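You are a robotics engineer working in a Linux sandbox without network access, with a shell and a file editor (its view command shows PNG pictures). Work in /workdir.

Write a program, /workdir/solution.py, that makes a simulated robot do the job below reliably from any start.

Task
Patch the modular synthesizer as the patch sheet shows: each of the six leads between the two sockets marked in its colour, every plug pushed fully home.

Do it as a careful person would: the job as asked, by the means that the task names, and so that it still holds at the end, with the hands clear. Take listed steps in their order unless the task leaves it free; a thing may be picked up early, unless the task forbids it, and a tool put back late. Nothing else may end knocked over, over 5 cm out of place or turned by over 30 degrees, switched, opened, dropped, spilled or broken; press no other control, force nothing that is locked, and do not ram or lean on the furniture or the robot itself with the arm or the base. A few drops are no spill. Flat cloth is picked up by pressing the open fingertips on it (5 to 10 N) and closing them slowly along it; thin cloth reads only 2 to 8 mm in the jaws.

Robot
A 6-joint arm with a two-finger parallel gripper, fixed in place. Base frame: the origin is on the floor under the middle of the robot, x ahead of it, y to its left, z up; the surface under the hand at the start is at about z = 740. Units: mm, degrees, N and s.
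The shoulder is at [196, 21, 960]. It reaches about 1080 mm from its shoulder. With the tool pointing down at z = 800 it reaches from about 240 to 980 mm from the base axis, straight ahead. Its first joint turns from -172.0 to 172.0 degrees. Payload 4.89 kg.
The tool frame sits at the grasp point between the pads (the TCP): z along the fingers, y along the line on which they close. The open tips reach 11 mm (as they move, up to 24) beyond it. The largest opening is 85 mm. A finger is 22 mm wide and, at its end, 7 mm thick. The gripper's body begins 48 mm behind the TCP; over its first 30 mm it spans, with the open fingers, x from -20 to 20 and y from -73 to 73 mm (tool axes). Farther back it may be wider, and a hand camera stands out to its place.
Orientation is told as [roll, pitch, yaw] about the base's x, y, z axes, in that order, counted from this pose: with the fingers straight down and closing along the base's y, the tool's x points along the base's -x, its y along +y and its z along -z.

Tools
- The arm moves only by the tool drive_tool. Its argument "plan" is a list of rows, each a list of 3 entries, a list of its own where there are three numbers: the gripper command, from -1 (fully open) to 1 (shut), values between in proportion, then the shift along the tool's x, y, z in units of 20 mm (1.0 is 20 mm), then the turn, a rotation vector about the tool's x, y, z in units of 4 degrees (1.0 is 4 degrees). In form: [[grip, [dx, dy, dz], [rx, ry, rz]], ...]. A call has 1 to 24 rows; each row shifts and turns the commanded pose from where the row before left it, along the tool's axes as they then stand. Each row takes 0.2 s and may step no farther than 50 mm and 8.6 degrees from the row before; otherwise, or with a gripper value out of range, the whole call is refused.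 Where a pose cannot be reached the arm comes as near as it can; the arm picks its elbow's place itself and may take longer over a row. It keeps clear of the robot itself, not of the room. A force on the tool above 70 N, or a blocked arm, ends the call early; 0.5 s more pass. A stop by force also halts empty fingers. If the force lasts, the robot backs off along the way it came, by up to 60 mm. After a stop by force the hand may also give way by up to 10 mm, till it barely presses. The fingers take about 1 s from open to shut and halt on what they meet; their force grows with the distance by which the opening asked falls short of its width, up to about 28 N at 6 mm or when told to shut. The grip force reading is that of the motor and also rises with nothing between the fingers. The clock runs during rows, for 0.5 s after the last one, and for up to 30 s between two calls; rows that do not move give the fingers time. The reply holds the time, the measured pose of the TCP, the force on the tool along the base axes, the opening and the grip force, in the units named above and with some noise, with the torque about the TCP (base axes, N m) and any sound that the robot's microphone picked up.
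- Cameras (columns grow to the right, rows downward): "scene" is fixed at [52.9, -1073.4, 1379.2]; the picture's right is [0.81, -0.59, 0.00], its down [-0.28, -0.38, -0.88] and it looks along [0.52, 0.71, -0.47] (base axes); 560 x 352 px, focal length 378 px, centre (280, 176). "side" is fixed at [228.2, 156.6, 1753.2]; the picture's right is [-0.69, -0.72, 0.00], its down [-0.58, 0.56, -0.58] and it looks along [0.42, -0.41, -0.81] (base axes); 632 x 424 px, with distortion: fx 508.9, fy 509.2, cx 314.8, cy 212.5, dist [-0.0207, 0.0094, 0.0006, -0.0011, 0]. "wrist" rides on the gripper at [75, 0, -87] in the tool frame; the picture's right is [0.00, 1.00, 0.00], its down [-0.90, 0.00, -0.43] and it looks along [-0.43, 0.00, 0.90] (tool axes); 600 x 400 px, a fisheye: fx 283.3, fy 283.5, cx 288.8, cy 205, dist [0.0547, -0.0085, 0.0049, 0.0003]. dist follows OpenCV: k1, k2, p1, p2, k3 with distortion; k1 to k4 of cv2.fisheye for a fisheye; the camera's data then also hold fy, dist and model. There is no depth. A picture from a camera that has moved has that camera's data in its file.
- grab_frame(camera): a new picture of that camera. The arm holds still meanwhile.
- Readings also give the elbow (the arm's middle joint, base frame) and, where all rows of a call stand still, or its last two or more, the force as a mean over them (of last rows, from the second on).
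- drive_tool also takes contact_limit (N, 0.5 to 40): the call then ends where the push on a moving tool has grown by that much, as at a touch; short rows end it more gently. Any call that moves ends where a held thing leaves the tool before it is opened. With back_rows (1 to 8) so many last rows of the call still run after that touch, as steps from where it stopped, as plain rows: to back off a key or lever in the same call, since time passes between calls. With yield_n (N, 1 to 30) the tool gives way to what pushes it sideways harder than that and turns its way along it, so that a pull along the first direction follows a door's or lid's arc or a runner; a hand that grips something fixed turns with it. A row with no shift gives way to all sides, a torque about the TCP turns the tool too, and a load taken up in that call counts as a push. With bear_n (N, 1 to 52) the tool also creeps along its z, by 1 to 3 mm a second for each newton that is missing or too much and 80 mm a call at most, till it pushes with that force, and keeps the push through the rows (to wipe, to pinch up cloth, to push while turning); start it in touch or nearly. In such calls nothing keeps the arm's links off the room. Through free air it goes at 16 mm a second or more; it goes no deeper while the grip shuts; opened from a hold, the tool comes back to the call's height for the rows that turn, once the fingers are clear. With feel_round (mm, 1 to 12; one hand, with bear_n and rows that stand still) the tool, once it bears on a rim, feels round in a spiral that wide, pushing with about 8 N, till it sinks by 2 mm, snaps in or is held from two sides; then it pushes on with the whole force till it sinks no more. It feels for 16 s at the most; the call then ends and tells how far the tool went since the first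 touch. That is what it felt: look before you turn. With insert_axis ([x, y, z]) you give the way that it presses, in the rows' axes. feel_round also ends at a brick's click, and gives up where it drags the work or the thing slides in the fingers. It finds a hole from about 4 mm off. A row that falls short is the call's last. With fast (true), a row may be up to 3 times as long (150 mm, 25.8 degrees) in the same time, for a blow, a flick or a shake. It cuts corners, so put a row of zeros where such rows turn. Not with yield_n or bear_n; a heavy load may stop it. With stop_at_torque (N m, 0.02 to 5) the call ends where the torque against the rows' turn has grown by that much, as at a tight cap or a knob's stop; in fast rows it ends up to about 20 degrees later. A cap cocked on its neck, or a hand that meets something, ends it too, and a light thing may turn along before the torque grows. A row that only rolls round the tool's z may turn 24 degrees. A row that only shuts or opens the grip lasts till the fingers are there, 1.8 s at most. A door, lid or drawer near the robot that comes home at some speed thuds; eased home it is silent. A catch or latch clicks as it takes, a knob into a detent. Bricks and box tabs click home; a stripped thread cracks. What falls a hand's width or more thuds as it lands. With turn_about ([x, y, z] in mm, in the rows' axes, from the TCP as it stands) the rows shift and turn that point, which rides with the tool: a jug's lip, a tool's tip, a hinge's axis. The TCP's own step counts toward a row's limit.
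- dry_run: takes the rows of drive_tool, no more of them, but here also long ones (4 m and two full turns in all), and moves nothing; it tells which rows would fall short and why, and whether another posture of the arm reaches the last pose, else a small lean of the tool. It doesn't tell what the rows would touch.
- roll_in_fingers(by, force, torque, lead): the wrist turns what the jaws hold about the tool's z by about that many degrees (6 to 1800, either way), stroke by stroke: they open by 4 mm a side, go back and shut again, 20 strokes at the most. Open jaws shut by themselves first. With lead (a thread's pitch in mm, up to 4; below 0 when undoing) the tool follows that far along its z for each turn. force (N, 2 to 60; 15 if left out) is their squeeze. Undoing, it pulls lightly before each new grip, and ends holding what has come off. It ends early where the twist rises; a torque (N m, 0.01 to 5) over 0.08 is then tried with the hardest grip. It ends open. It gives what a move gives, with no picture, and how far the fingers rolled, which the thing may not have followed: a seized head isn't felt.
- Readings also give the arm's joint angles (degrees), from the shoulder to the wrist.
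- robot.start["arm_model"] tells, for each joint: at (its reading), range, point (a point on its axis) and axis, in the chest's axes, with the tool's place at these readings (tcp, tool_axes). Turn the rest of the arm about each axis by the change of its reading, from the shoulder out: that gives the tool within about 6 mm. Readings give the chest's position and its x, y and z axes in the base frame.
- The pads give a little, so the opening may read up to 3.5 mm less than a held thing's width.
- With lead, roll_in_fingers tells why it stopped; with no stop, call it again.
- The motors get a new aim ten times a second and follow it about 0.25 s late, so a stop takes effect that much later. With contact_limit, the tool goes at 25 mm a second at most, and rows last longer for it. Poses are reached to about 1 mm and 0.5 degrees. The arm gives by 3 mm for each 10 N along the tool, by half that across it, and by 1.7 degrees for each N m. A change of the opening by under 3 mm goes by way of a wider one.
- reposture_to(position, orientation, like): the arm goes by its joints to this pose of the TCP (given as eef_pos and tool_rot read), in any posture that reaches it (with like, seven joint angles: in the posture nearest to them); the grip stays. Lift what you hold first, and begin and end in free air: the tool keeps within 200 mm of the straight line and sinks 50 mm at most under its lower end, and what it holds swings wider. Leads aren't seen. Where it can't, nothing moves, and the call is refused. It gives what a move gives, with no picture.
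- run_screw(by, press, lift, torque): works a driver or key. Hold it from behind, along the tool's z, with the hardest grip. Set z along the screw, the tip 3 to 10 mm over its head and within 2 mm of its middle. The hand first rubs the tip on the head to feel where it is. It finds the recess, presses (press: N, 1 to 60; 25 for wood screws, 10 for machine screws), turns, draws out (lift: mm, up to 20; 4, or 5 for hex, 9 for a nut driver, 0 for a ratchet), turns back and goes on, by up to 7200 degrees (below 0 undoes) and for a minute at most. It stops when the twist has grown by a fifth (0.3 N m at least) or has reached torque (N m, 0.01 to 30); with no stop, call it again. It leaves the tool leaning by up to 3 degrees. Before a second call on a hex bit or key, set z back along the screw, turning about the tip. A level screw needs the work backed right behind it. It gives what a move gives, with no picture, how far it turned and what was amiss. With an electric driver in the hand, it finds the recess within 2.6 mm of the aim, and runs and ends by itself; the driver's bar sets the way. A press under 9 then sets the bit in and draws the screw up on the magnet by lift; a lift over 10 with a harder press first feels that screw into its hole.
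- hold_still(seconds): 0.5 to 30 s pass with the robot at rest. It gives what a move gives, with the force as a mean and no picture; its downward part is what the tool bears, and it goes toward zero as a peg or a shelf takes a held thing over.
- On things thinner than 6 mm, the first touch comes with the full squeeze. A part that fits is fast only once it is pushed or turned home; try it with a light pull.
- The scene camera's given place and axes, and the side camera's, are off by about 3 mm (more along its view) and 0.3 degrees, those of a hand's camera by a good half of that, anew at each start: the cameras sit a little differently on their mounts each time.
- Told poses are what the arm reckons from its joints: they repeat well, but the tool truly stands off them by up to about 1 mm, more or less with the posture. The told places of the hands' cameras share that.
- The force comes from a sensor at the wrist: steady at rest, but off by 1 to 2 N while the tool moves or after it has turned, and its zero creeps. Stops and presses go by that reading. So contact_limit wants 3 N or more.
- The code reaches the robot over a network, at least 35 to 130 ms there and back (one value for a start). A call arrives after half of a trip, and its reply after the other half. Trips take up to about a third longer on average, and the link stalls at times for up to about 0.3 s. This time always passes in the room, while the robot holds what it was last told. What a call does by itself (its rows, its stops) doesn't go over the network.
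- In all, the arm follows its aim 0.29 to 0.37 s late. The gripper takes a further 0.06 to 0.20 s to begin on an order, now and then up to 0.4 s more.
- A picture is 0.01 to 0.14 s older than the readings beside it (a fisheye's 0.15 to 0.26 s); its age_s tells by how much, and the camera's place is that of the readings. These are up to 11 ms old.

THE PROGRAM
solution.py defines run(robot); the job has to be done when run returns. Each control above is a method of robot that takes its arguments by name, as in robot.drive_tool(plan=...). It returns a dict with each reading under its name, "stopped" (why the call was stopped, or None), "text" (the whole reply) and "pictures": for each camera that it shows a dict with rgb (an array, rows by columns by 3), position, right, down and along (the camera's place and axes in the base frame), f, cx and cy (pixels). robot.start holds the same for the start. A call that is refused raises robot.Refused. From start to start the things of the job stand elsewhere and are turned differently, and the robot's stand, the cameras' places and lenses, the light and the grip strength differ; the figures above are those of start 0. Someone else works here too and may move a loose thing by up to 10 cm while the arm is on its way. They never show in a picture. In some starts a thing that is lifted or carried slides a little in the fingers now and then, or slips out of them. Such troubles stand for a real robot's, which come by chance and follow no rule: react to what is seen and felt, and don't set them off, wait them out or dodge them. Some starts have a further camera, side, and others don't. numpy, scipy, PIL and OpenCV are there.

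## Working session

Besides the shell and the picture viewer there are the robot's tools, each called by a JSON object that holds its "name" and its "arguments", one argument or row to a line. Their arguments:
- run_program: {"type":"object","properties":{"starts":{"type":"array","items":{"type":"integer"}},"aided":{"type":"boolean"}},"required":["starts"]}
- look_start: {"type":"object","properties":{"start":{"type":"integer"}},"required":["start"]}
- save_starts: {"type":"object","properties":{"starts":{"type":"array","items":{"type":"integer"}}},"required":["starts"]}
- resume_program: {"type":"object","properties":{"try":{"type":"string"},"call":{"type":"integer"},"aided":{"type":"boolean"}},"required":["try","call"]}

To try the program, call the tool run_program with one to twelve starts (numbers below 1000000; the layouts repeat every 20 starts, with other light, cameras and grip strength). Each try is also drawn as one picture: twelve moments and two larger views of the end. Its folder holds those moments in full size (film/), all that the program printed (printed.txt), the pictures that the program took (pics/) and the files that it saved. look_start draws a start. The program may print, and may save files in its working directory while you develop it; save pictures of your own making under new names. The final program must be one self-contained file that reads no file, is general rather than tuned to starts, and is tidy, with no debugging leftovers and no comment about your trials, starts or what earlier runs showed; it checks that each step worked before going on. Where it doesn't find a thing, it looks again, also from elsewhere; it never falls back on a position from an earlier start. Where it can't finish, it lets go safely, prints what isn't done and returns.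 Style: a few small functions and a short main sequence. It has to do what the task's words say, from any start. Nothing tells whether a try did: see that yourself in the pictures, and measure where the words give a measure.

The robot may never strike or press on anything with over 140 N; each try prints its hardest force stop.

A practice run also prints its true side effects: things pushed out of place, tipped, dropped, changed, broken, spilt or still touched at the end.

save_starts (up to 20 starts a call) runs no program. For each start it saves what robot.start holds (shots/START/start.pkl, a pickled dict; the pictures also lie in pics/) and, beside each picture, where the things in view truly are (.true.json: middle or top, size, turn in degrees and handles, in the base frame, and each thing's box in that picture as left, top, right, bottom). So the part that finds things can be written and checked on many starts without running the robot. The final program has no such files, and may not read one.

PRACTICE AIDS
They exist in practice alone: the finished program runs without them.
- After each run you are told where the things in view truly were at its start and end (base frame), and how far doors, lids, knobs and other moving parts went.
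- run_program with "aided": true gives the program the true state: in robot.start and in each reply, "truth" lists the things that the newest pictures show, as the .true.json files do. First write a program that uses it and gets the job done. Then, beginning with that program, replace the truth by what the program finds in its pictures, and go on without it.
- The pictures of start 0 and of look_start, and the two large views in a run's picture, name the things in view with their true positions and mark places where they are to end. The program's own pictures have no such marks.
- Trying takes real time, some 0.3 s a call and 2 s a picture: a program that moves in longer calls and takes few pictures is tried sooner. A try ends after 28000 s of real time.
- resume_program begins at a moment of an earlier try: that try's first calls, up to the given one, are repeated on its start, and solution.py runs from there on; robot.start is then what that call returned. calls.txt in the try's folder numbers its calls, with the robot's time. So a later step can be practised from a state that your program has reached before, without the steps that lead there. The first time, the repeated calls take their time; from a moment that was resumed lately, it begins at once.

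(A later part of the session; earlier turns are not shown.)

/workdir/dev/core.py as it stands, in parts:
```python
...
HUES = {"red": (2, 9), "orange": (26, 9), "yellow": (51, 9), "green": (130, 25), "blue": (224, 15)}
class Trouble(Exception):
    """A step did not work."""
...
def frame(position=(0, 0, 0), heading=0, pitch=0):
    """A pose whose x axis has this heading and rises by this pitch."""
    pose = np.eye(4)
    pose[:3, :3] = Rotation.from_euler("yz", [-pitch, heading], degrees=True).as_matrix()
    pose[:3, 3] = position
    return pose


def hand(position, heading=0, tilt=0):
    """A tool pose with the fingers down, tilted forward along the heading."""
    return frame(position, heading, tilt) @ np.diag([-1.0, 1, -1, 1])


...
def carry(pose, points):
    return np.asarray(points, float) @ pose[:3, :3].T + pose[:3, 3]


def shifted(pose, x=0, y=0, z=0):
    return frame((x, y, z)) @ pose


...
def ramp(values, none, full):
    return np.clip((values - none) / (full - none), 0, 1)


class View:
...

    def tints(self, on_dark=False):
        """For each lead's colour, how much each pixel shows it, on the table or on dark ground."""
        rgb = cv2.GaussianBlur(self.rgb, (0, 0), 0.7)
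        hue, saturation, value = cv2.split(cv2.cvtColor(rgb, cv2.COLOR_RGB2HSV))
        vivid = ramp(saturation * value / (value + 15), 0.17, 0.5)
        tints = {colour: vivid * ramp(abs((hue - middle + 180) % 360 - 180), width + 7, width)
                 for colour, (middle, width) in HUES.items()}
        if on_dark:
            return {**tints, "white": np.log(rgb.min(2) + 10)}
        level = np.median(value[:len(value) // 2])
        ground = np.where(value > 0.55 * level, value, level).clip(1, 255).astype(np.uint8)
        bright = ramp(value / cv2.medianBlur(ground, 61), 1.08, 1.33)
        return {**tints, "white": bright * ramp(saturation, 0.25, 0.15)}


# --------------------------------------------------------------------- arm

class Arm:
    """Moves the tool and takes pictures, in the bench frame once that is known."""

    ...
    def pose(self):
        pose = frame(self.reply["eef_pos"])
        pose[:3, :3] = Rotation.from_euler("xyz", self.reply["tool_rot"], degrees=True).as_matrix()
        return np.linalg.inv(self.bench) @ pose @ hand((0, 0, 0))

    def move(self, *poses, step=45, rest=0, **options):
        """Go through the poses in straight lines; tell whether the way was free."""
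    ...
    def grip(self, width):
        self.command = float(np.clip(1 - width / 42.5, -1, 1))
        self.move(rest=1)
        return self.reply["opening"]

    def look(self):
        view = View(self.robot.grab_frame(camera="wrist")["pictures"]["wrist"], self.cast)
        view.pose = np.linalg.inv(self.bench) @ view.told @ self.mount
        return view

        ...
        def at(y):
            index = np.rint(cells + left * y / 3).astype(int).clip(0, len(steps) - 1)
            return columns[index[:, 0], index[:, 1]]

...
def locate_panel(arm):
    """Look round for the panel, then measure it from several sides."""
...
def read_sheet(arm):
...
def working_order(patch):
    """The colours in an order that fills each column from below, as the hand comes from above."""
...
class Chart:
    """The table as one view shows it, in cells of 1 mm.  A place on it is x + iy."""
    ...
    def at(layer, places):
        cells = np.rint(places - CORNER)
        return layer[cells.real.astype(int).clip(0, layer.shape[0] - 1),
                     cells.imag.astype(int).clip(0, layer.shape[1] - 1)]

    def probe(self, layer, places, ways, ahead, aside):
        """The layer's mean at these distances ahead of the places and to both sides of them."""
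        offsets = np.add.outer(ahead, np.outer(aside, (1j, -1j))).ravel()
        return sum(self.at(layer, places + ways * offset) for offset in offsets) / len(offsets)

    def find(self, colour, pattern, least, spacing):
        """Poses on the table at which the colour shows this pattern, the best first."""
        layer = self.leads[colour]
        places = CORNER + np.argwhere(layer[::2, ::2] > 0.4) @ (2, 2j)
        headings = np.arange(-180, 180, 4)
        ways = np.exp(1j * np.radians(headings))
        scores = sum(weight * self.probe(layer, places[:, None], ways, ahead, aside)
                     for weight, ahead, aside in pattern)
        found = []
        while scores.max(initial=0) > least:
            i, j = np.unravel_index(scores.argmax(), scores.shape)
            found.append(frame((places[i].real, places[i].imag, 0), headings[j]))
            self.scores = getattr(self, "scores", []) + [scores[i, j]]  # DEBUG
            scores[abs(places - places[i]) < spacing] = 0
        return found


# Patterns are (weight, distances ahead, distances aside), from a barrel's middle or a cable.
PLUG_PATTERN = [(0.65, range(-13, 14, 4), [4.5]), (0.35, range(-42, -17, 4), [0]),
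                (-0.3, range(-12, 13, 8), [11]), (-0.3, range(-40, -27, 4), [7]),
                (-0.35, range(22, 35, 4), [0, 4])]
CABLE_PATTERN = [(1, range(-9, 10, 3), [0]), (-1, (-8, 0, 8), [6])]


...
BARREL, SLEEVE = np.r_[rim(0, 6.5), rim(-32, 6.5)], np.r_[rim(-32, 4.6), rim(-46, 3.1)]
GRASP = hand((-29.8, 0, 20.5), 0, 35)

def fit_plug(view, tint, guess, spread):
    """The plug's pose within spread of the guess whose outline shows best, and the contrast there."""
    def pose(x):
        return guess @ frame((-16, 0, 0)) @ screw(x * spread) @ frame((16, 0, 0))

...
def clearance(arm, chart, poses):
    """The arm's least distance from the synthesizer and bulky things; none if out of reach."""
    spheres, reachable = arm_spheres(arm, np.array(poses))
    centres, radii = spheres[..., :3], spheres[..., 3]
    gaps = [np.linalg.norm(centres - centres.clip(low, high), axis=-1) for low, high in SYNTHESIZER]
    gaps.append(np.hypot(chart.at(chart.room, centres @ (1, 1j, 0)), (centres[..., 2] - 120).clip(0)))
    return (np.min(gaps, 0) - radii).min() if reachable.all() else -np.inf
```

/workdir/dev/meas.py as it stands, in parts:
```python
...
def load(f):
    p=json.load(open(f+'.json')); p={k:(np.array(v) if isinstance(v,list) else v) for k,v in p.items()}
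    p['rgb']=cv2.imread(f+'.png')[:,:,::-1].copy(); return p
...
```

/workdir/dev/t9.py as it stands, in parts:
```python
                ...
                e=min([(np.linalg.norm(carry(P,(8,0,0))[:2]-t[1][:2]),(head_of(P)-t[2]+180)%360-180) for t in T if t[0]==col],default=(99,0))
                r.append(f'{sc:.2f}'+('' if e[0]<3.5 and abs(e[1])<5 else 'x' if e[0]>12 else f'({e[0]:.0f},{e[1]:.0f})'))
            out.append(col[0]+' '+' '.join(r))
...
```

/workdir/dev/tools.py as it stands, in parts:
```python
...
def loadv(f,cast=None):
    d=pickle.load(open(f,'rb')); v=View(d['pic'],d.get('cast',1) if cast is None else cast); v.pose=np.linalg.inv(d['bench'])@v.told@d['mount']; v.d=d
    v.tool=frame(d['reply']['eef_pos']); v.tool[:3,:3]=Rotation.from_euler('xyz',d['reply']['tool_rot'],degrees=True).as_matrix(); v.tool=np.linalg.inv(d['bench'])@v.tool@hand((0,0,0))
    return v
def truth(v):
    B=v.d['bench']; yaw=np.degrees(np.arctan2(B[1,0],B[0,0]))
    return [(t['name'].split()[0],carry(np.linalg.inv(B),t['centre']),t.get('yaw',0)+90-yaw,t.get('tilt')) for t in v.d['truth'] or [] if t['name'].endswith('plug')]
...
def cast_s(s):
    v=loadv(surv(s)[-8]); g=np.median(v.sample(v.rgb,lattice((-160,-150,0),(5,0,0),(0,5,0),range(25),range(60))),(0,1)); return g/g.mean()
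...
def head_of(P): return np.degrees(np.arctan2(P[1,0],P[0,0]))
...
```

View /workdir/tmp/a.png

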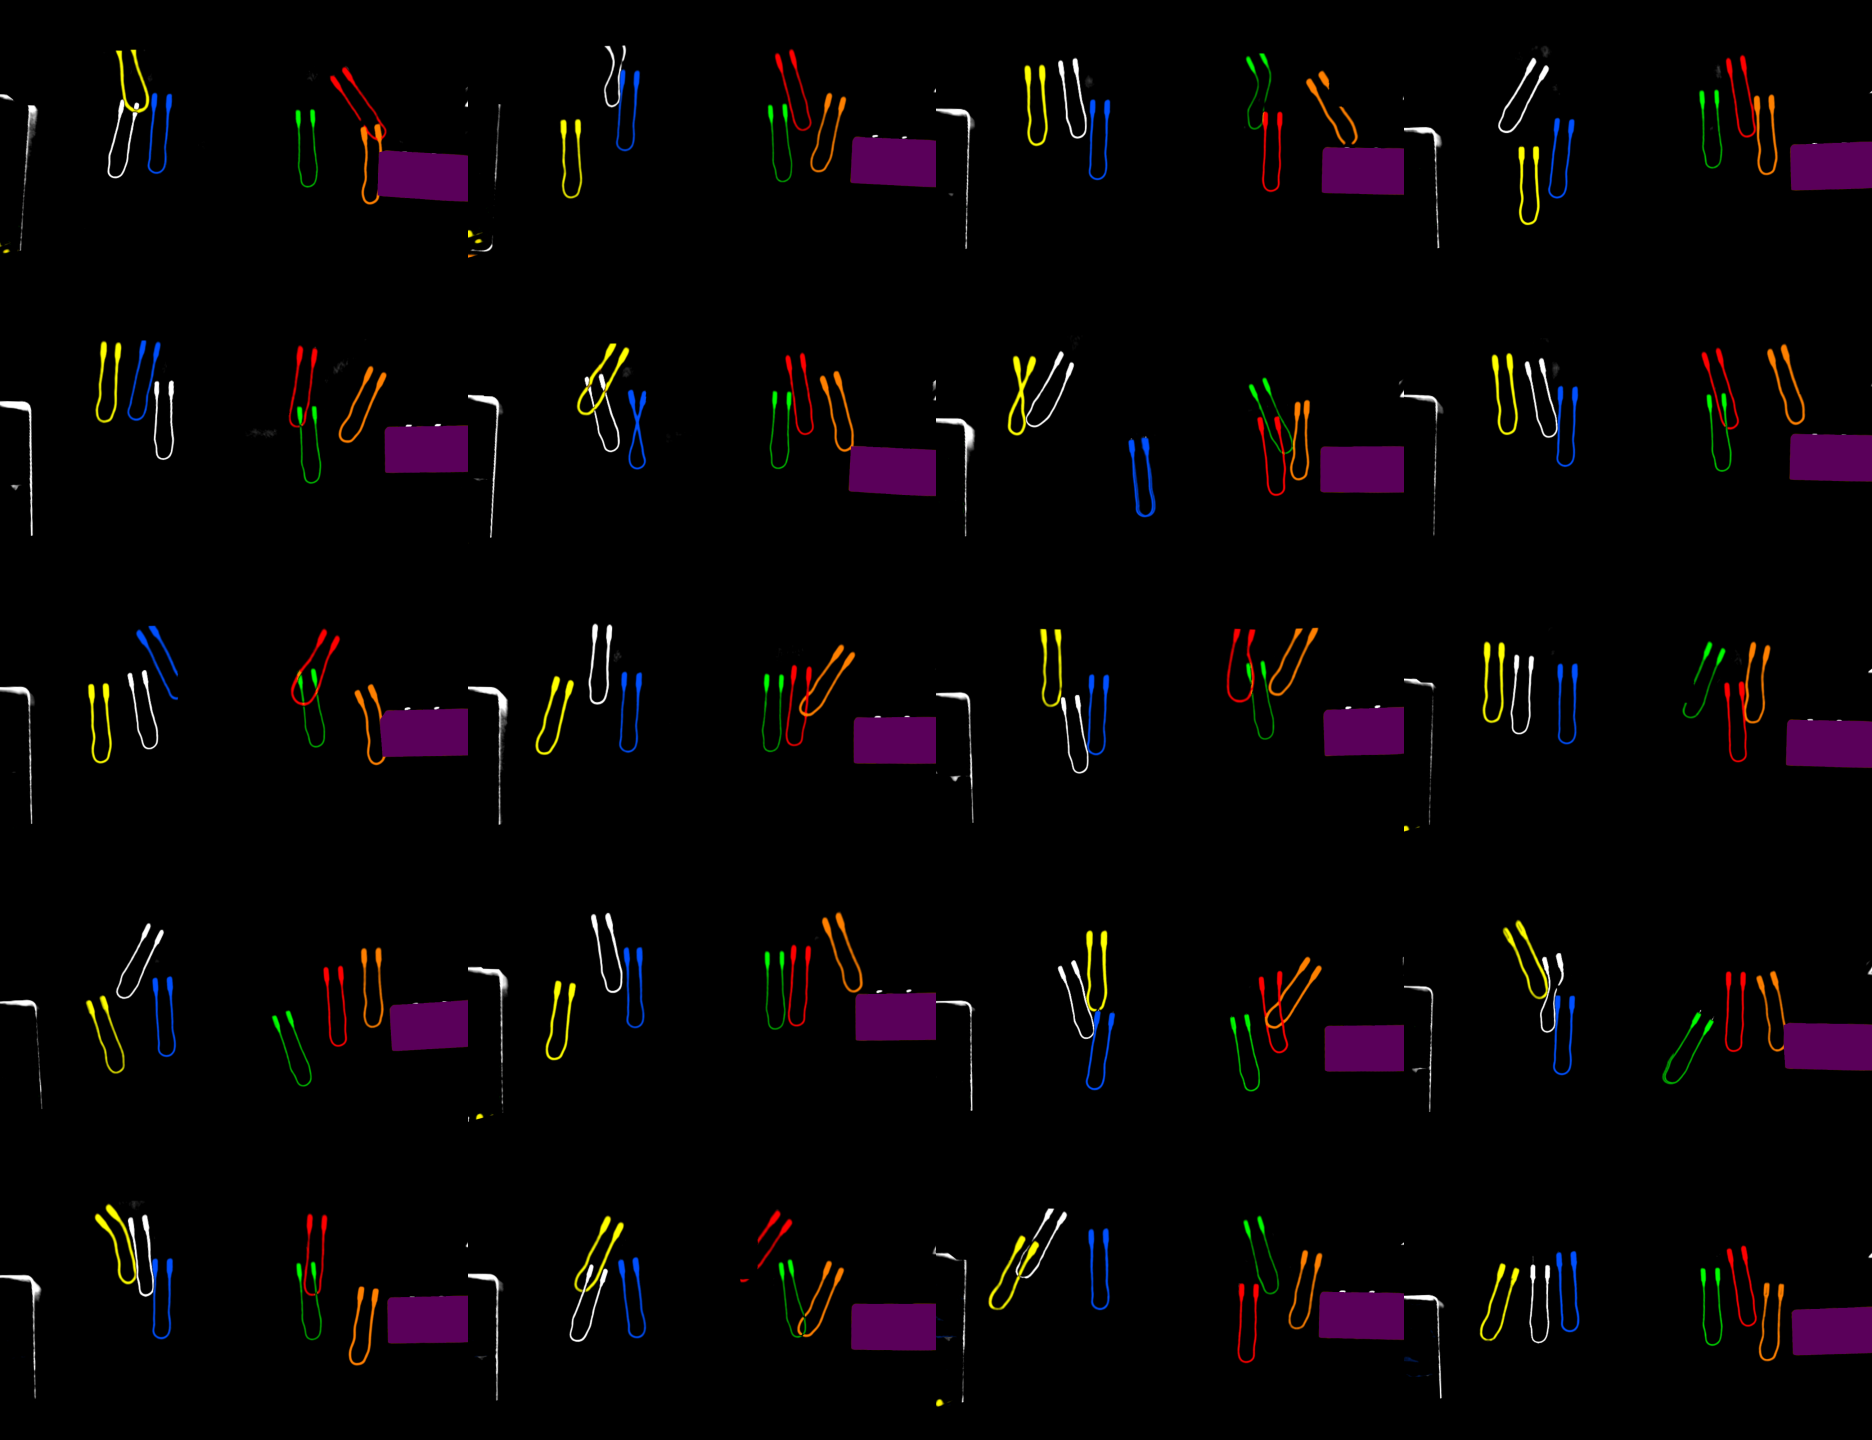

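```bash
cd /workdir && python3 - <<'EOF'
s=open('dev/core.py').read()
a=s.index('    def tints(self'); b=s.index('# --------------------------------------------------------------------- arm')
s=s[:a]+'''    def tints(self, on_dark=False):
        """For each lead's colour, how much each pixel shows it, on the table or on dark ground."""
        def sharp(strength, weakest):
            return ramp(strength / cv2.dilate(strength, np.ones((5, 5))).clip(weakest), 0.3, 0.75)

        rgb = cv2.GaussianBlur(self.rgb, (0, 0), 0.7)
        hue, saturation, value = cv2.split(cv2.cvtColor(rgb, cv2.COLOR_RGB2HSV))
        vivid = sharp(saturation * value / (value + 15), 0.45)
        tints = {colour: vivid * ramp(abs((hue - middle + 180) % 360 - 180), width + 7, width)
                 for colour, (middle, width) in HUES.items()}
        if on_dark:
            return {**tints, "white": np.log(rgb.min(2) + 10)}
        level = np.median(value[:len(value) // 2])
        ground = np.where(value > 0.55 * level, value, level).clip(1, 255).astype(np.uint8)
        bright = sharp(value / cv2.medianBlur(ground, 61) - 1, 0.3)
        return {**tints, "white": bright * ramp(saturation, 0.25, 0.15)}


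'''+s[b:]
a=s.index('PLUG_PATTERN ='); b=s.index('CABLE_PATTERN')
s=s[:a]+'''PLUG_PATTERN = [(0.65, range(-14, 15, 4), [4.5]), (0.35, range(-42, -17, 4), [0]),
                (-0.3, range(-12, 13, 8), [10]), (-0.4, range(-37, -24, 4), [6]),
                (-0.35, (20, 22, 26, 30), [0, 4])]
'''+s[b:]
s=s.replace('< 640','< 700')
open('dev/core.py','w').write(s)
EOF
sed -i 's/e\[0\]<3.5/e[0]<4.5/' dev/t9.py; python3 dev/t9.py | tail -20
cat > dev/t10.py <<'EOF'
from tools import *
for s in (0,8,17):
    f=sorted(glob.glob(f'runs/008_start{s}/v*.pkl')); c=cast_s(s); V=[loadv(x,c) for x in f if 'fy' in (p:=pickle.load(open(x,'rb'))['pic']) and len(p['dist'])==4]
    v=V[6]; t=max([t for t in truth(v) if t[0]=='white'],key=lambda t:t[1][1]); P=frame((*t[1][:2],6.5),t[2])@frame((8,0,0))
    for d in ((0,0,0),(5,3,5),(-5,-3,-5)):
        t0=time.time(); Q,q=fit_plug(v,v.tints()['white'],P@frame((*d[:2],0),d[2]),np.array([10,8,0,0,0,12])); E=np.linalg.inv(P)@Q; print(s,'table',E[:3,3].round(1),head_of(E).round(1),q.round(2),round(time.time()-t0,1))
    for v in (V[-1],V[-2]):
      P=v.tool@np.linalg.inv(GRASP)
      for d in ((0,0),(4,6),(-4,-8)):
        t0=time.time(); Q,q=fit_plug(v,v.tints(True)['white'],P@frame((0,0,d[0]),0,d[1]),np.array([0,3,8,0,20,2])); E=np.linalg.inv(P)@Q; print(s,'hand',carry(E,(30,0,0)).round(1),np.degrees(E[2,0]).round(1),q.round(2),round(time.time()-t0,1))
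EOF
python3 dev/t10.py
```

```text
0 b 0.93 0.93 0.62x | w 0.79 0.72 0.67x | y 0.72x 0.72x 0.64x | g 0.97 0.96 0.62x | r 0.89 0.89 0.65x | o 0.94x 0.91x 0.62x 1.5s
1 b 0.90 0.87 0.66x | w 0.54x 0.53x 0.51x | y 0.92 0.87 0.63x | g 0.92 0.91 0.55x | r 0.89(5,-0) 0.87 0.62x | o 0.92x 0.91 0.77x 1.4s
2 b 0.93 0.90 0.63x | w 0.82 0.78 0.62x | y 0.83(5,-3) 0.79(5,1) 0.64x | g 0.91(5,-2) 0.88 0.53x | r 0.96 0.96 0.64x | o 0.82x 0.78x 0.63x 1.3s
3 b 0.94 0.94 0.64x | w 0.91 0.87 0.72x | y 0.96 0.96 0.64x | g 0.93 0.93 0.60x | r 0.90(5,2) 0.89 0.62x | o 0.90x 0.86x 0.64x 1.0s
4 b 0.94 0.90(8,-1) 0.64x | w 0.92 0.90 0.66x | y 0.84(6,0) 0.78(8,0) 0.63x | g 0.97 0.90 0.60x | r 0.89(6,0) 0.86(5,0) 0.64x | o 0.91x 0.90x 0.64x 1.0s
5 b 0.94(4,-179) 0.92(6,-179) 0.68x | w 0.63x 0.62 0.59(6,-2) | y 0.90 0.85 0.63x | g 0.96 0.95 0.60x | r 0.89(7,3) 0.88(6,3) 0.65x | o 0.90x 0.88x 0.63x 1.0s
6 b 0.94 0.92 0.66x | w 0.85(5,0) 0.81(5,1) 0.67x | y 0.78(6,-177) 0.78(1,179) 0.63x | g 0.93 0.91 0.60x | r 0.97 0.96 0.63x | o 0.90x 0.90x 0.64x 1.0s
7 b 0.95 0.92(5,-3) 0.65x | w 0.90(5,-1) 0.87(5,-1) 0.70x | y 0.84(6,-2) 0.84(6,-2) 0.64x | g 0.95 0.93 0.62x | r 0.93(5,0) 0.92(6,0) 0.63x | o 0.86(6,-2) 0.82(6,-2) 0.63x 1.0s
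8 b 0.87 0.84(5,-0) 0.66x | w 0.87 0.85 0.66x | y 0.89(5,1) 0.88 0.63x | g 0.84(5,-0) 0.77(11,-0) 0.60x | r 0.88 0.85(5,3) 0.65x | o 0.92x 0.89x 0.63x 1.0s
9 b 0.93 0.87 0.65x | w 0.84 0.83 0.62x | y 0.88 0.88 0.62x | g 0.94 0.90 0.58x | r 0.92 0.90 0.63x | o 0.86 0.82(6,-1) 0.63x 1.0s
10 b 0.94 0.90 0.65x | w 0.80 0.77 0.67x | y 0.89 0.82 0.65x | g 0.91 0.81(5,-1) 0.58x | r 0.95 0.91(11,2) 0.63x | o 0.88 0.83x 0.64x 1.0s
11 b 0.94 0.85 0.66x | w 0.86 0.81 0.66x | y 0.83 0.77 0.65x | g 0.93 0.90 0.61x | r 0.94 0.90 0.62x | o 0.89(5,1) 0.88(7,1) 0.62x 1.0s
12 b 0.96 0.94 0.62x | w 0.81 0.79 0.69x | y 0.93 0.92 0.63x | g 0.98 0.97 0.59x | r 0.93 0.92 0.65x | o 0.87x 0.87x 0.63x 0.9s
13 b 0.89 0.86 0.63x | w 0.88(6,-3) 0.85(5,0) 0.70x | y 0.89 0.86 0.64x | g 0.95 0.94 0.57x | r 0.91(5,-1) 0.90(5,3) 0.64x | o 0.80x 0.74x 0.63x 1.0s
14 b 0.98 0.98 0.63x | w 0.83 0.81 0.67x | y 0.81(8,-0) 0.77(5,-0) 0.61x | g 0.99 0.98 0.61x | r 0.97 0.95 0.63x | o 0.94x 0.92x 0.64x 0.9s
15 b 0.98 0.97 0.62x | w 0.94 0.91 0.68x | y 0.76(5,-1) 0.72(7,3) 0.62x | g 0.99 0.98(5,2) 0.59x | r 0.98 0.98(5,1) 0.62x | o 0.94x 0.90x 0.66x 0.9s
16 b 0.96 0.90 0.65x | w 0.85 0.80(5,2) 0.74x | y 0.73(6,-1) 0.71 0.65x | g 0.95 0.93 0.61x | r 0.88 0.83(5,4) 0.63x | o 0.91 0.90 0.64x 1.0s
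17 b 0.88 0.84 0.66x | w 0.78 0.73 0.67x | y 0.79(5,-2) 0.78(5,-2) 0.63x | g 0.93 0.93 0.55x | r 0.85 0.74 0.63x | o 0.93x 0.90x 0.67x 1.0s
18 b 0.89(5,-2) 0.86(6,-2) 0.65x | w 0.86 0.85(7,3) 0.69x | y 0.81 0.76(6,2) 0.64x | g 0.91 0.91 0.62x | r 0.96 0.95 0.64x | o 0.95(5,0) 0.86(7,0) 0.62x 1.0s
19 b 0.95 0.92 0.63x | w 0.98 0.93 0.71x | y 0.92 0.89 0.62x | g 0.97 0.97 0.62x | r 0.97 0.95 0.62x | o 0.97x 0.93x 0.64x 1.0s
0 table [ 0.8 -0.3  0. ] -0.6 0.71 0.4
0 table [ 0.9 -0.3  0. ] -0.4 0.71 0.4
0 table [ 0.7 -0.4  0. ] -0.6 0.71 0.5
0 hand [30.  -0.4  0.6] 0.2 0.61 0.4
0 hand [30.3 -0.4  0.7] 0.5 0.61 0.5
0 hand [30.4 -0.3  0.5] 0.3 0.61 0.5
0 hand [30.  -0.3  0.6] -0.1 0.58 0.4
0 hand [30.3 -0.3  0.6] 0.1 0.58 0.8
0 hand [30.5 -0.4  0.4] -0.0 0.58 0.5
8 table [-1.   1.7  0. ] 0.7 0.64 0.8
8 table [-1.   1.7  0. ] 0.7 0.64 0.9
8 table [-1.2  1.7  0. ] 0.6 0.64 0.8
8 hand [30.   1.7  1.2] 2.0 0.54 0.8
8 hand [30.4  1.7  1.2] 2.2 0.54 0.7
8 hand [30.3  1.8  1.1] 2.1 0.54 0.8
8 hand [30.   1.7  0.6] 1.4 0.43 0.8
8 hand [30.4  1.7  0.9] 1.8 0.43 0.8
8 hand [30.3  1.8  0.5] 1.5 0.43 0.6
17 table [1.4 0.1 0. ] -0.0 0.64 0.4
17 table [1.9 0.2 0. ] 0.2 0.64 0.4
17 table [1.3 0.1 0. ] 0.0 0.64 0.5
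17 hand [30.  -0.2 -0.2] -0.8 0.52 0.6
17 hand [30.3 -0.4 -0.2] -0.6 0.53 0.5
17 hand [30.4 -0.3 -0.3] -0.7 0.53 0.5
17 hand [30.  -0.1 -0.5] -2.2 0.36 0.5
17 hand [30.2 -0.1 -0.4] -2.0 0.36 0.5
17 hand [30.5 -0.1 -0.6] -2.1 0.36 0.5
```

```bash
cd /workdir && python3 - <<'EOF'
s=open('dev/core.py').read()
a=s.index('PLUG_PATTERN ='); b=s.index('CABLE_PATTERN')
s=s[:a]+'''PLUG_PATTERN = [(0.65, range(-14, 15, 4), [4.5]), (0.35, range(-42, -17, 4), [0]),
                (-0.3, range(-12, 13, 8), [10]), (-0.4, range(-37, -24, 4), [6]),
                (-0.7, (21, 23, 26, 30), [0, 4])]
'''+s[b:]
s=s.replace('GRASP = hand((-29.8, 0, 20.5), 0, 35)','GRASP = hand((-29.8, 0, 19.6), 0, 35)')
s=s.replace('''        return found

''','''        return found

    def crowding(self, colour, pose, ahead):
        """How much else lies where the fingers would close round this pose."""
        place, way = complex(*pose[:2, 3]), complex(*pose[:2, 0])
        return (self.probe(self.things - self.leads[colour], place, way, ahead, range(0, 11, 2))
                + self.probe(self.things, place, way, ahead, range(12, 21, 2)))

''',1)
s+='''

# -------------------------------------------------------------- picking up

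def travel(arm, pose, **options):
    """Go to a pose, by way of the free space before the panel if it is far."""
    def aloof(pose):
        return shifted(pose, min(0, -120 - pose[0, 3]), 0, max(0, 190 - pose[2, 3]))

    far = np.linalg.norm(pose[:2, 3] - arm.goal[:2, 3]) > 80
    if not arm.move(*[aloof(arm.goal), aloof(pose)] * int(far), pose, **options):
        raise Trouble(f"the arm was stopped: {arm.reply['stopped']}")


def hover(grasp):
    """The pose from which the hand comes down to a grasp: above it and away from the sheet."""
    x, y = grasp[:2, 3]
    return shifted(grasp, 0, np.sign(y) * np.clip(290 - abs(y), 0, 50) * ramp(x, -60, 0), 135)


def accessible(arm, chart, grasp):
    return clearance(arm, chart, [grasp, *np.linspace(shifted(grasp, z=20), hover(grasp), 4)]) > 6


def plug_grasps(chart, colour):
    """(cost, grasp, opening, plug) for each way to take a plug with room for the fingers."""
    for middle in chart.find(colour, PLUG_PATTERN, 0.62, 20)[:2]:
        for skew in (0, 10, -10, 20, -20):
            turned = middle @ frame((0, 0, 6.5), skew)
            crowding = chart.crowding(colour, turned, range(-16, 7, 2))
            if crowding < 0.15:
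                cost = abs(skew) / 20 + 10 * crowding + abs(middle[1, 3]) / 100
                yield cost, turned @ frame((16, 0, 0)) @ GRASP, 24 + abs(skew) / 2, middle @ frame((16, 0, 6.5))


def cable_grasps(chart, colour):
    """The same for the cable, best at its bend, far from the plugs."""
    plugs = chart.find(colour, PLUG_PATTERN, 0.45, 20)[:1]
    pieces = cv2.connectedComponents(cv2.dilate(np.uint8(chart.leads[colour] > 0.4), np.ones((15, 15))))[1]
    for plug, spot in product(plugs, chart.find(colour, CABLE_PATTERN, 0.5, 10)):
        here, there = (complex(*pose[:2, 3]) for pose in (spot, plug))
        if chart.at(pieces, here) != chart.at(pieces, there) or abs(here - there) < 60:
            continue
        for turn, skew, tilt in product((0, 180), (0, 25, -25), (0, 15, 30)):
            turned = spot @ frame(heading=turn + skew)
            crowding = chart.crowding(colour, turned, range(-12, 13, 2))
            grasp = turned @ hand((-6 if tilt else -11, 0, 0), 0, tilt) @ frame((-11, 0, -24))
            cost = (abs(skew) + tilt) / 40 + 20 * crowding - abs(here - there) / 30 - turned[0, 0] / 2
            yield cost, grasp, 20 + abs(skew) / 3, None


def aim(arm, colour, grasps):
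    """Hover over the best of these grasps in sight, and return it as seen from there."""
    for _ in range(4):
        view = arm.look()
        chart = Chart(view, arm.pose)
        options = sorted(grasps(chart, colour),
                         key=lambda option: option[0] - is_over(arm, option[1]))
        best = next((option for option in options if accessible(arm, chart, option[1])), None)
        DEBUG("aim", arm, colour, chart, options, best)
        if best is None:
            return None
        _, grasp, opening, plug = best
        if is_over(arm, grasp):
            if plug is not None:
                fitted, _ = fit_plug(view, view.tints()[colour], plug, (8, 4, 0, 0, 0, 8))
                grasp = fitted @ np.linalg.inv(plug) @ grasp
            return grasp, opening
        travel(arm, hover(grasp), rest=2)


def is_over(arm, grasp):
    change = np.linalg.inv(arm.goal) @ hover(grasp)
    return np.linalg.norm(change[:3, 3]) < 25 and np.trace(change) > 3.85


def take(arm, grasp, opening):
    """Come down to the table, shut the fingers, and tell how thick the thing between them is."""
    arm.command = 1 - opening / 42.5
    arm.move(shifted(grasp, z=20), step=25)
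    arm.move(shifted(grasp, z=-0.5), step=4, contact_limit=8)
    return arm.grip(0)


def let_go(arm):
    arm.grip(24)
    arm.move(shifted(arm.goal, z=20), hover(arm.goal))


def search(arm, colour, side, grasps):
    """Look over the table, first on this side, for one of these grasps."""
    for x, y, z in ((-120, 270 * side, 320), (0, 330 * side, 290), (-150, 0, 320), (-120, -270 * side, 320)):
        arm.command = -1
        travel(arm, hand((x, y, z)), rest=2)
        found = aim(arm, colour, grasps)
        if found:
            return found


def tow(arm, grasp, opening):
    """Draw a lead by its cable out to the open table."""
    x, y = grasp[:2, 3]
    if take(arm, grasp, opening) > 1:
        outward = np.sign(y) * np.clip(abs(y), 260, 300) - y
        back = max(-220, -290 - x)
        arm.move(shifted(grasp, 0, outward / 2, 25), shifted(grasp, back / 3, outward, 40),
                 shifted(grasp, back, outward, 40), shifted(grasp, back, outward, 14), step=20)
    let_go(arm)


# ------------------------------------------------------------- plugging in

def insert(arm, colour, socket):
    """Push the held plug home in the socket and let go of it."""
    for _ in range(3):
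        travel(arm, frame((-56, socket[1] - np.copysign(28, socket[1]), 168)) @ GRASP, step=30, rest=2)
        view = arm.look()
        plug, contrast = fit_plug(view, view.tints(on_dark=True)[colour],
                                  arm.pose @ np.linalg.inv(GRASP), (0, 3, 8, 0, 20, 2))
        DEBUG("held", arm, colour, plug, contrast)
        home = frame(socket) @ np.linalg.inv(plug) @ arm.pose
        arm.move(shifted(home, -56, 0, 168 - socket[2]), shifted(home, -45), shifted(home, -36), step=25)
        if arm.move(shifted(home, -18), step=3, contact_limit=7):
            break
        arm.move(shifted(home, -56), step=15)
    else:
        raise Trouble("the pin does not find its socket")
    arm.heard = ""
    for beyond in (4, 6, 8, 10):
        arm.move(shifted(home, beyond), step=4, contact_limit=25)
        DEBUG("push", arm, home)
        if "snap" in arm.heard:
            break
    arm.move(arm.pose)
    arm.grip(26)
    arm.move(arm.goal @ frame((0, 0, -60)), step=20)
    if "snap" not in arm.heard:
        raise Trouble("the plug did not snap home")


def patch_lead(arm, colour, sockets, side):
    first, second = sorted(sockets, key=lambda socket: -side * socket[1])
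    for _ in range(4):
        found = search(arm, colour, side, plug_grasps)
        if found:
            break
        tow(arm, *search(arm, colour, side, cable_grasps))
    DEBUG("took", take(arm, *found))
    arm.move(shifted(arm.goal, z=20), hover(found[0]), step=25)
    arm.move(hand((-230, side * 240, 190), 0, 20), step=25)
    insert(arm, colour, first)
    found = search(arm, colour, side, plug_grasps)
    DEBUG("took", take(arm, *found))
    arm.move(shifted(arm.goal, z=20), hover(found[0]), step=25)
    insert(arm, colour, second)


def run(robot):
    arm = Arm(robot)
    locate_panel(arm)
    patch = read_sheet(arm)
    for colour in working_order(patch):
        patch_lead(arm, colour, patch[colour], 1 if colour in ("blue", "white", "yellow") else -1)
'''
open('dev/core.py','w').write(s)
EOF
cat > dev/dbg.py <<'EOF'


# ======== debug tail
import pickle, time
def _h(P): return round(float(np.degrees(np.arctan2(P[1,0],P[0,0]))))
def _p(P): return f'({P[0,3]:.0f},{P[1,3]:.0f},{_h(P)}°)'
_LOG = open('log.txt','w')
def LOG(*a): print(f'[{SPY.n} {SPY.last["t"]:.0f}s]', *a, file=_LOG, flush=True)
class Spy:
    def __init__(s, robot):
        s.r = robot; s.start = robot.start; s.Refused = robot.Refused; s.n = 0; s.arm = None; s.last = robot.start; s.frame = {}
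    def drive_tool(s, **k):
        s.n += 1; s.last = r = s.r.drive_tool(**k)
        extra = [l for l in r['text'].split('\n') if l.split(':')[0] not in r or l.startswith('heard')]
        if extra and extra != ['heard: snap']: LOG('   ', [e[:140] for e in extra], r['stopped'], r['wrist_force'], s.arm.pose[:3,3].round().tolist())
        return r
    def grab_frame(s, **k):
        s.n += 1; r = s.r.grab_frame(**k); s.frame = r
        p = {a: b for a, b in r['pictures'][k['camera']].items()}
        pickle.dump(dict(pic=p, truth=r.get('truth'), bench=s.arm.bench, mount=s.arm.mount, cast=s.arm.cast, reply={a: b for a, b in s.last.items() if a not in ('pictures', 'truth')}), open(f'v{s.n:03d}.pkl', 'wb'))
        return r
    def __getattr__(s, name):
        f = getattr(s.r, name)
        def g(**k):
            s.n += 1; return f(**k)
        return g
def _true(arm, colour, near):
    T = [carry(np.linalg.inv(arm.bench), t['centre']) for t in SPY.frame.get('truth') or [] if t['name'] == colour + ' plug']
    return min(T, key=lambda t: np.linalg.norm(t - near)) if T else None
def DEBUG(what, *a):
    if what == 'aim':
        arm, colour, chart, options, best = a
        chart.scores = []; F = chart.find(colour, PLUG_PATTERN, 0.5, 20)[:3]
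        LOG('aim', colour, f'from ({arm.goal[0,3]:.0f},{arm.goal[1,3]:.0f},{arm.goal[2,3]:.0f})', ' '.join(f'{_p(P)}{s:.2f}/c{chart.crowding(colour, P, range(-16, 7, 2)):.2f}' for P, s in zip(F, chart.scores)), len(options), '->', best and _p(best[1] @ hand((0,0,0))))
    elif what == 'held':
        arm, colour, plug, contrast = a
        E = GRASP @ np.linalg.inv(arm.pose) @ plug; c = carry(plug, (-8, 0, 0)); t = _true(arm, colour, c)
        LOG('held', colour, 'tip', (carry(E, (30, 0, 0)) - (30, 0, 0)).round(1).tolist(), f'pitch {np.degrees(E[2,0]):.1f} contrast {contrast:.2f} open', arm.reply['opening'], '' if t is None else (t - c).round(1).tolist())
    elif what == 'push':
        arm, home = a
        LOG('  push', (arm.pose - home)[:3, 3].round(1).tolist(), (arm.bench[:3,:3].T @ arm.reply['wrist_force']).round().tolist(), arm.heard.strip()[:30])
    else: LOG(what, *a)
_Arm, _run = Arm, run
class Arm(_Arm):
    def __init__(s, robot):
        robot.arm = s; _Arm.__init__(s, robot)
def run(robot):
    global SPY
    SPY = Spy(robot); _run(SPY)
EOF
cat dev/core.py dev/dbg.py > solution.py
```

```text
(no output)
```

{"name": "run_program", "arguments": {
  "starts": [6,12,17],
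  "aided": true
}}

```text
start 6: the program crashed; ended at 170 s after 96 calls; force stops 0; side effects: none; picture: runs/009_start6/film.png
truly, at the start (base frame, mm): red patch lead middle [730.0, -305.0, 744.0]; red plug middle [853.0, -264.0, 746.0], turned -80.0 degrees; red plug middle [854.0, -310.0, 747.0], turned -79.0 degrees; blue patch lead middle [671.0, 60.0, 743.0]; blue plug middle [793.0, 94.0, 746.0], turned -83.0 degrees; blue plug middle [798.0, 54.0, 746.0], turned -83.0 degrees; yellow patch lead middle [898.0, 406.0, 745.0]; yellow plug middle [1017.0, 412.0, 748.0], turned 99.0 degrees; yellow plug middle [1019.0, 369.0, 746.0], turned 71.0 degrees; green patch lead middle [839.0, -310.0, 743.0]; green plug middle [944.0, -241.0, 746.0], turned -65.0 degrees; green plug middle [961.0, -278.0, 746.0], turned -67.0 degrees; white patch lead middle [909.0, 334.0, 743.0]; white plug middle [1033.0, 291.0, 746.0], turned -118.0 degrees; white plug middle [1003.0, 262.0, 746.0], turned -111.0 degrees; orange patch lead middle [772.0, -376.0, 743.0]
truly, at the end (base frame, mm): red patch lead middle [730.0, -304.0, 744.0]; red plug middle [853.0, -264.0, 747.0], turned -80.0 degrees; red plug middle [854.0, -311.0, 747.0], turned -79.0 degrees; blue patch lead middle [769.0, 19.0, 782.0]; blue plug middle [867.0, -68.0, 788.0], turned -90.0 degrees; blue plug middle [867.0, 99.0, 825.0], turned -90.0 degrees; yellow patch lead middle [898.0, 406.0, 745.0]; yellow plug middle [1017.0, 412.0, 748.0], turned 99.0 degrees; yellow plug middle [1019.0, 369.0, 746.0], turned 71.0 degrees; green patch lead middle [839.0, -310.0, 743.0]; green plug middle [944.0, -241.0, 746.0], turned -65.0 degrees; green plug middle [961.0, -278.0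, 746.0], turned -67.0 degrees; white patch lead middle [909.0, 334.0, 743.0]; white plug middle [1033.0, 291.0, 746.0], turned -118.0 degrees; white plug middle [1003.0, 262.0, 746.0], turned -111.0 degrees; orange patch lead middle [709.0, -136.0, 769.0]
Traceback (most recent call last):
  File "solution.py", line 649, in run
    SPY = Spy(robot); _run(SPY)
                      ~~~~^^^^^
  File "solution.py", line 600, in run
    patch_lead(arm, colour, patch[colour], 1 if colour in ("blue", "white", "yellow") else -1)
    ~~~~~~~~~~^^^^^^^^^^^^^^^^^^^^^^^^^^^^^^^^^^^^^^^^^^^^^^^^^^^^^^^^^^^^^^^^^^^^^^^^^^^^^^^^
  File "solution.py", line 592, in patch_lead
    insert(arm, colour, second)
    ~~~~~~^^^^^^^^^^^^^^^^^^^^^
  File "solution.py", line 575, in insert
    raise Trouble("the plug did not snap home")
<run_path>.Trouble: the plug did not snap home

start 12: the program crashed; ended at 282 s after 156 calls; force stops 0; side effects: none; picture: runs/009_start12/film.png
truly, at the start (base frame, mm): red patch lead middle [664.0, -384.0, 743.0]; red plug middle [788.0, -361.0, 746.0], turned -89.0 degrees; red plug middle [789.0, -401.0, 746.0], turned -89.0 degrees; blue patch lead middle [664.0, 93.0, 743.0]; blue plug middle [789.0, 115.0, 746.0], turned -89.0 degrees; blue plug middle [790.0, 74.0, 746.0], turned -89.0 degrees; yellow patch lead middle [622.0, 249.0, 743.0]; yellow plug middle [738.0, 300.0, 746.0], turned -75.0 degrees; yellow plug middle [748.0, 262.0, 746.0], turned -75.0 degrees; green patch lead middle [552.0, -265.0, 743.0]; green plug middle [666.0, -212.0, 746.0], turned -74.0 degrees; green plug middle [677.0, -250.0, 746.0], turned -74.0 degrees; white patch lead middle [821.0, 171.0, 743.0]; white plug middle [939.0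, 126.0, 746.0], turned -120.0 degrees; white plug middle [919.0, 91.0, 746.0], turned -120.0 degrees; orange patch lead middle [708.0, -487.0, 743.0]
truly, at the end (base frame, mm): red patch lead middle [667.0, -384.0, 743.0]; red plug middle [792.0, -361.0, 746.0], turned -89.0 degrees; red plug middle [791.0, -401.0, 747.0], turned -87.0 degrees; blue patch lead middle [661.0, -65.0, 779.0]; blue plug middle [754.0, 10.0, 825.0], turned -93.0 degrees; blue plug middle [744.0, -158.0, 788.0], turned -94.0 degrees; yellow patch lead middle [636.0, -72.0, 794.0]; yellow plug middle [747.0, -102.0, 825.0], turned -93.0 degrees; yellow plug middle [750.0, -46.0, 825.0], turned -94.0 degrees; green patch lead middle [552.0, -265.0, 743.0]; green plug middle [666.0, -212.0, 746.0], turned -74.0 degrees; green plug middle [677.0, -250.0, 747.0], turned -74.0 degrees; white patch lead middle [821.0, 171.0, 743.0]; white plug middle [939.0, 126.0, 746.0], turned -120.0 degrees; white plug middle [919.0, 91.0, 746.0], turned -120.0 degrees; orange patch lead middle [637.0, -159.0, 780.0]
Traceback (most recent call last):
  File "solution.py", line 649, in run
    SPY = Spy(robot); _run(SPY)
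                      ~~~~^^^^^
  File "solution.py", line 600, in run
    patch_lead(arm, colour, patch[colour], 1 if colour in ("blue", "white", "yellow") else -1)
    ~~~~~~~~~~^^^^^^^^^^^^^^^^^^^^^^^^^^^^^^^^^^^^^^^^^^^^^^^^^^^^^^^^^^^^^^^^^^^^^^^^^^^^^^^^
  File "solution.py", line 584, in patch_lead
    tow(arm, *search(arm, colour, side, cable_grasps))
    ~~~^^^^^^^^^^^^^^^^^^^^^^^^^^^^^^^^^^^^^^^^^^^^^^^
TypeError: Value after * must be an iterable, not NoneType

start 17: the program crashed; ended at 57 s after 36 calls; force stops 0; side effects: patch blue a is still touched; picture: runs/009_start17/film.png
truly, at the start (base frame, mm): red patch lead middle [817.0, -265.0, 743.0]; red plug middle [929.0, -325.0, 746.0], turned -127.0 degrees; red plug middle [905.0, -357.0, 746.0], turned -127.0 degrees; blue patch lead middle [672.0, 71.0, 743.0]; blue plug middle [793.0, 109.0, 746.0], turned -82.0 degrees; blue plug middle [799.0, 69.0, 746.0], turned -82.0 degrees; yellow patch lead middle [790.0, 186.0, 743.0]; yellow plug middle [911.0, 149.0, 746.0], turned -116.0 degrees; yellow plug middle [893.0, 113.0, 746.0], turned -116.0 degrees; green patch lead middle [668.0, -372.0, 744.0]; green plug middle [787.0, -337.0, 746.0], turned -83.0 degrees; green plug middle [794.0, -362.0, 746.0], turned -79.0 degrees; white patch lead middle [655.0, 211.0, 743.0]; white plug middle [779.0, 192.0, 747.0], turned -108.0 degrees; white plug middle [767.0, 154.0, 746.0], turned -108.0 degrees; orange patch lead middle [666.0, -434.0, 743.0]
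truly, at the end (base frame, mm): red patch lead middle [817.0, -265.0, 743.0]; red plug middle [929.0, -325.0, 746.0], turned -127.0 degrees; red plug middle [905.0, -357.0, 746.0], turned -127.0 degrees; blue patch lead middle [582.0, -15.0, 767.0]; blue plug middle [690.0, -5.0, 825.0], turned -90.0 degrees; blue plug middle [640.0, 99.0, 747.0], turned -16.0 degrees; yellow patch lead middle [790.0, 186.0, 743.0]; yellow plug middle [911.0, 149.0, 746.0], turned -116.0 degrees; yellow plug middle [893.0, 113.0, 746.0], turned -116.0 degrees; green patch lead middle [668.0, -372.0, 744.0]; green plug middle [787.0, -337.0, 746.0], turned -83.0 degrees; green plug middle [794.0, -362.0, 746.0], turned -79.0 degrees; white patch lead middle [655.0, 211.0, 743.0]; white plug middle [779.0, 192.0, 747.0], turned -108.0 degrees; white plug middle [767.0, 154.0, 746.0], turned -108.0 degrees; orange patch lead middle [666.0, -434.0, 743.0]
Traceback (most recent call last):
  File "solution.py", line 649, in run
    SPY = Spy(robot); _run(SPY)
                      ~~~~^^^^^
  File "solution.py", line 600, in run
    patch_lead(arm, colour, patch[colour], 1 if colour in ("blue", "white", "yellow") else -1)
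    ~~~~~~~~~~^^^^^^^^^^^^^^^^^^^^^^^^^^^^^^^^^^^^^^^^^^^^^^^^^^^^^^^^^^^^^^^^^^^^^^^^^^^^^^^^
  File "solution.py", line 588, in patch_lead
    insert(arm, colour, first)
    ~~~~~~^^^^^^^^^^^^^^^^^^^^
  File "solution.py", line 564, in insert
    raise Trouble("the pin does not find its socket")
<run_path>.Trouble: the pin does not find its socket
```

```bash
cd /workdir; cat runs/009_start12/log.txt | cut -c1-200; echo; tail -12 runs/009_start6/log.txt | cut -c1-250; echo; cat runs/009_start17/log.txt | cut -c1-300
```

```text
[14 18s] aim blue from (-120,270,320) (14,218,4°)0.98/c0.00 (18,178,4°)0.97/c0.00 (-160,210,-180°)0.61/c0.00 10 -> (0,217,4°)
[16 22s] aim blue from (0,267,161) (16,218,4°)1.00/c0.00 (20,178,4°)1.00/c0.00 (-40,176,-180°)0.56/c0.00 10 -> (2,217,4°)
[19 28s] took 12.8
[23 36s] held blue tip [-0.0, -0.0, 2.3] pitch 2.4 contrast 0.68 open 12.8 [0.7, 0.2, -1.6]
[26 43s]   push [-0.2, 0.2, -0.1] [-13.0, -1.0, 1.0] : snap
[31 49s] aim blue from (-120,270,320) (-106,206,92°)0.98/c0.00 (-114,74,-96°)0.65/c0.22 (-52,76,0°)0.63/c0.02 5 -> (-106,192,92°)
[33 54s] aim blue from (-106,192,161) (-106,210,92°)1.00/c0.00 (-108,186,-100°)0.54/c0.00 5 -> (-106,196,92°)
[36 59s] took 12.8
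[39 66s] held blue tip [-0.1, 0.3, 2.2] pitch 3.1 contrast 0.64 open 12.8 [-0.3, 0.5, -1.0]
[42 72s]   push [1.2, -0.0, -0.1] [-11.0, 2.0, 2.0] : snap
[47 79s] aim orange from (-120,-270,320) (98,-362,0°)0.86/c0.00 (100,-402,0°)0.84/c0.00 (-74,-412,-180°)0.63/c0.01 10 -> (84,-362,0°)
[49 83s] aim orange from (84,-362,161) (96,-362,0°)1.00/c0.00 (98,-402,0°)0.98/c0.00 (74,-406,-164°)0.53/c0.00 10 -> (82,-362,0°)
[52 89s] took 12.8
[56 98s] held orange tip [-0.1, -0.2, 2.4] pitch 3.4 contrast 0.62 open 12.8 
[59 104s]   push [0.4, -0.1, -0.4] [-11.0, 1.0, 1.0] : snap
[64 111s] aim orange from (-120,-270,320) (-166,-274,-80°)0.98/c0.14 (-50,-76,0°)0.67/c0.01 (-182,-172,96°)0.64/c0.05 8 -> (-171,-261,-70°)
[66 114s] aim orange from (-171,-261,161) (-166,-276,-80°)1.00/c0.18 (-154,-608,88°)0.62/c0.23 (-432,-348,100°)0.56/c0.21 2 -> (-173,-264,-60°)
[69 121s] took 12.8
[72 126s] held orange tip [-0.0, -0.7, 3.3] pitch 2.2 contrast 0.71 open 12.8 
[77 134s] held orange tip [-0.1, -0.3, 4.2] pitch 3.0 contrast 0.70 open 12.8 
[82 141s] held orange tip [-0.2, -0.6, 5.7] pitch 4.6 contrast 0.72 open 12.8 
[85 149s]   push [-2.0, -0.2, 1.0] [-19.0, 1.0, 5.0] : snap
[90 155s] aim yellow from (-120,270,320) (-34,362,20°)0.93/c0.01 (-48,400,20°)0.92/c0.01 (-210,308,-180°)0.64/c0.00 10 -> (-47,357,20°)
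[92 159s] aim yellow from (-47,357,161) (-46,400,20°)1.00/c0.02 (-32,362,20°)1.00/c0.02 (-72,388,-148°)0.55/c0.01 10 -> (-45,357,20°)
[95 165s] took 12.8
[99 173s] held yellow tip [-0.0, -0.1, 1.5] pitch 1.5 contrast 0.73 open 12.8 [-0.1, 0.4, -0.4]
[104 180s] held yellow tip [-0.1, -0.3, 3.6] pitch 4.3 contrast 0.73 open 12.8 [-0.3, 0.2, -0.6]
[107 187s]   push [1.0, 0.2, 0.4] [-11.0, -2.0, 1.0] : snap
[112 193s] aim yellow from (-120,270,320) (-196,212,92°)0.98/c0.00 (-54,8,-4°)0.67/c0.00 (-166,-2,-168°)0.62/c0.00 10 -> (-196,198,92°)
[114 198s] aim yellow from (-196,198,161) (-196,218,92°)0.99/c0.01 (-198,198,-104°)0.57/c0.01 5 -> (-196,204,92°)
[117 204s] took 12.8
[120 210s] held yellow tip [-0.0, -0.1, 1.5] pitch 2.2 contrast 0.74 open 12.8 [-1.0, -0.1, -0.9]
[123 216s]   push [1.3, 0.2, 0.4] [-9.0, -2.0, -1.0] : snap
[128 223s] aim white from (-120,270,320) (168,242,-24°)0.84/c0.00 (150,206,-24°)0.75/c0.00 (-36,574,-96°)0.70/c0.00 10 -> None
[130 226s] aim white from (0,330,290) (164,242,-28°)0.93/c0.00 (146,206,-28°)0.88/c0.00 10 -> None
[132 230s] aim white from (-150,0,320) (-14,290,140°)0.51/c0.00 0 -> None
[134 234s] aim white from (-120,-270,320)  0 -> None
[136 238s] aim white from (-120,270,320) (168,242,-24°)0.82/c0.00 (150,206,-24°)0.76/c0.00 (-36,574,-96°)0.68/c0.00 486 -> (-12,322,28°)
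[138 243s] aim white from (-12,322,159) (-44,610,-84°)0.64/c0.00 (-44,630,80°)0.56/c0.00 (-286,572,-180°)0.53/c0.05 306 -> (-292,570,0°)
[140 248s] aim white from (-292,570,159) (-146,496,8°)0.68/c0.09 (-258,490,12°)0.59/c0.00 (-348,484,176°)0.55/c0.00 306 -> (-440,474,0°)
[142 252s] aim white from (-440,474,159) (-436,528,-96°)0.69/c0.08 (-372,610,44°)0.52/c0.01 198 -> (-290,508,4°)
[145 258s] aim white from (0,330,290) (164,242,-28°)0.91/c0.00 (146,206,-28°)0.85/c0.00 (-8,322,168°)0.50/c0.00 450 -> (-10,322,24°)
[147 262s] aim white from (-10,322,159) (-48,600,-92°)0.68/c0.00 (-44,626,80°)0.58/c0.00 (-266,572,-180°)0.57/c0.06 288 -> (-282,568,8°)
[149 267s] aim white from (-282,568,159) (-126,504,8°)0.63/c0.00 (-262,494,12°)0.56/c0.02 (-192,498,-180°)0.52/c0.00 324 -> (-406,478,4°)
[151 271s] aim white from (-406,478,159) (-442,526,-88°)0.72/c0.22 (-386,600,168°)0.62/c0.31 (-366,596,-4°)0.56/c0.24 288 -> (-252,510,0°)
[154 279s] aim white from (-150,0,320) (-16,292,136°)0.50/c0.00 0 -> None
[156 282s] aim white from (-120,-270,320)  0 -> None

[69 120s] aim orange from (-120,-270,320) (-228,-268,-100°)0.99/c0.13 (-50,-72,0°)0.73/c0.00 (-206,-92,92°)0.65/c0.00 8 -> (-226,-254,-100°)
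[71 125s] aim orange from (-226,-254,161) (-230,-272,-100°)0.99/c0.20 (-214,-584,120°)0.57/c0.14 (-228,-246,92°)0.56/c0.00 0 -> None
[73 130s] aim orange from (0,-330,290) (-62,-50,8°)0.65/c0.01 (-206,-90,92°)0.64/c0.00 (-136,-62,-20°)0.63/c0.00 10 -> (-206,-104,92°)
[75 135s] aim orange from (-206,-104,161) (-32,-46,8°)0.77/c0.00 (-204,-130,-92°)0.63/c0.00 (-94,-60,-164°)0.62/c0.00 10 -> (-204,-116,-92°)
[78 139s] aim orange from (-204,-116,161) (-204,-86,88°)0.65/c0.00 (-204,-152,-92°)0.62/c0.00 (-192,-66,72°)0.58/c0.00 5 -> (-204,-100,88°)
[81 141s] aim orange from (-204,-100,161) (-204,-86,88°)0.65/c0.00 (-204,-152,-92°)0.62/c0.00 (-192,-66,72°)0.59/c0.00 5 -> (-204,-100,88°)
[84 148s] took 0.0
[87 154s] held orange tip [-0.0, 0.0, -0.3] pitch -0.1 contrast -0.00 open 0.0 
[90 162s]   push [-196.6, 97.3, -3.5] [0.0, 0.0, 0.0] 
[91 163s]   push [-195.4, 98.8, -3.4] [0.0, -0.0, 1.0] 
[92 164s]   push [-194.9, 101.2, -3.4] [-0.0, -0.0, -0.0] 
[93 165s]   push [-193.8, 102.5, -4.7] [-0.0, 0.0, 1.0] 

[14 19s] aim blue from (-120,270,320) (32,224,8°)0.92/c0.00 (38,184,8°)0.90/c0.00 (-140,206,-180°)0.67/c0.00 10 -> (18,224,-2°)
[16 22s] aim blue from (18,274,161) (34,224,8°)0.98/c0.00 (38,184,8°)0.97/c0.00 (-20,174,-168°)0.61/c0.00 10 -> (20,224,-2°)
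[19 28s] took 12.9
[23 36s] held blue tip [-0.1, 0.4, 1.8] pitch 3.1 contrast 0.53 open 12.9 [-0.8, -0.4, 0.1]
[28 44s] held blue tip [-0.2, 0.7, 3.9] pitch 5.7 contrast 0.49 open 12.9 [-1.3, -0.6, -0.4]
[33 51s] held blue tip [-0.4, 0.5, 4.8] pitch 7.1 contrast 0.51 open 12.9 [-0.9, -0.8, -0.0]
```

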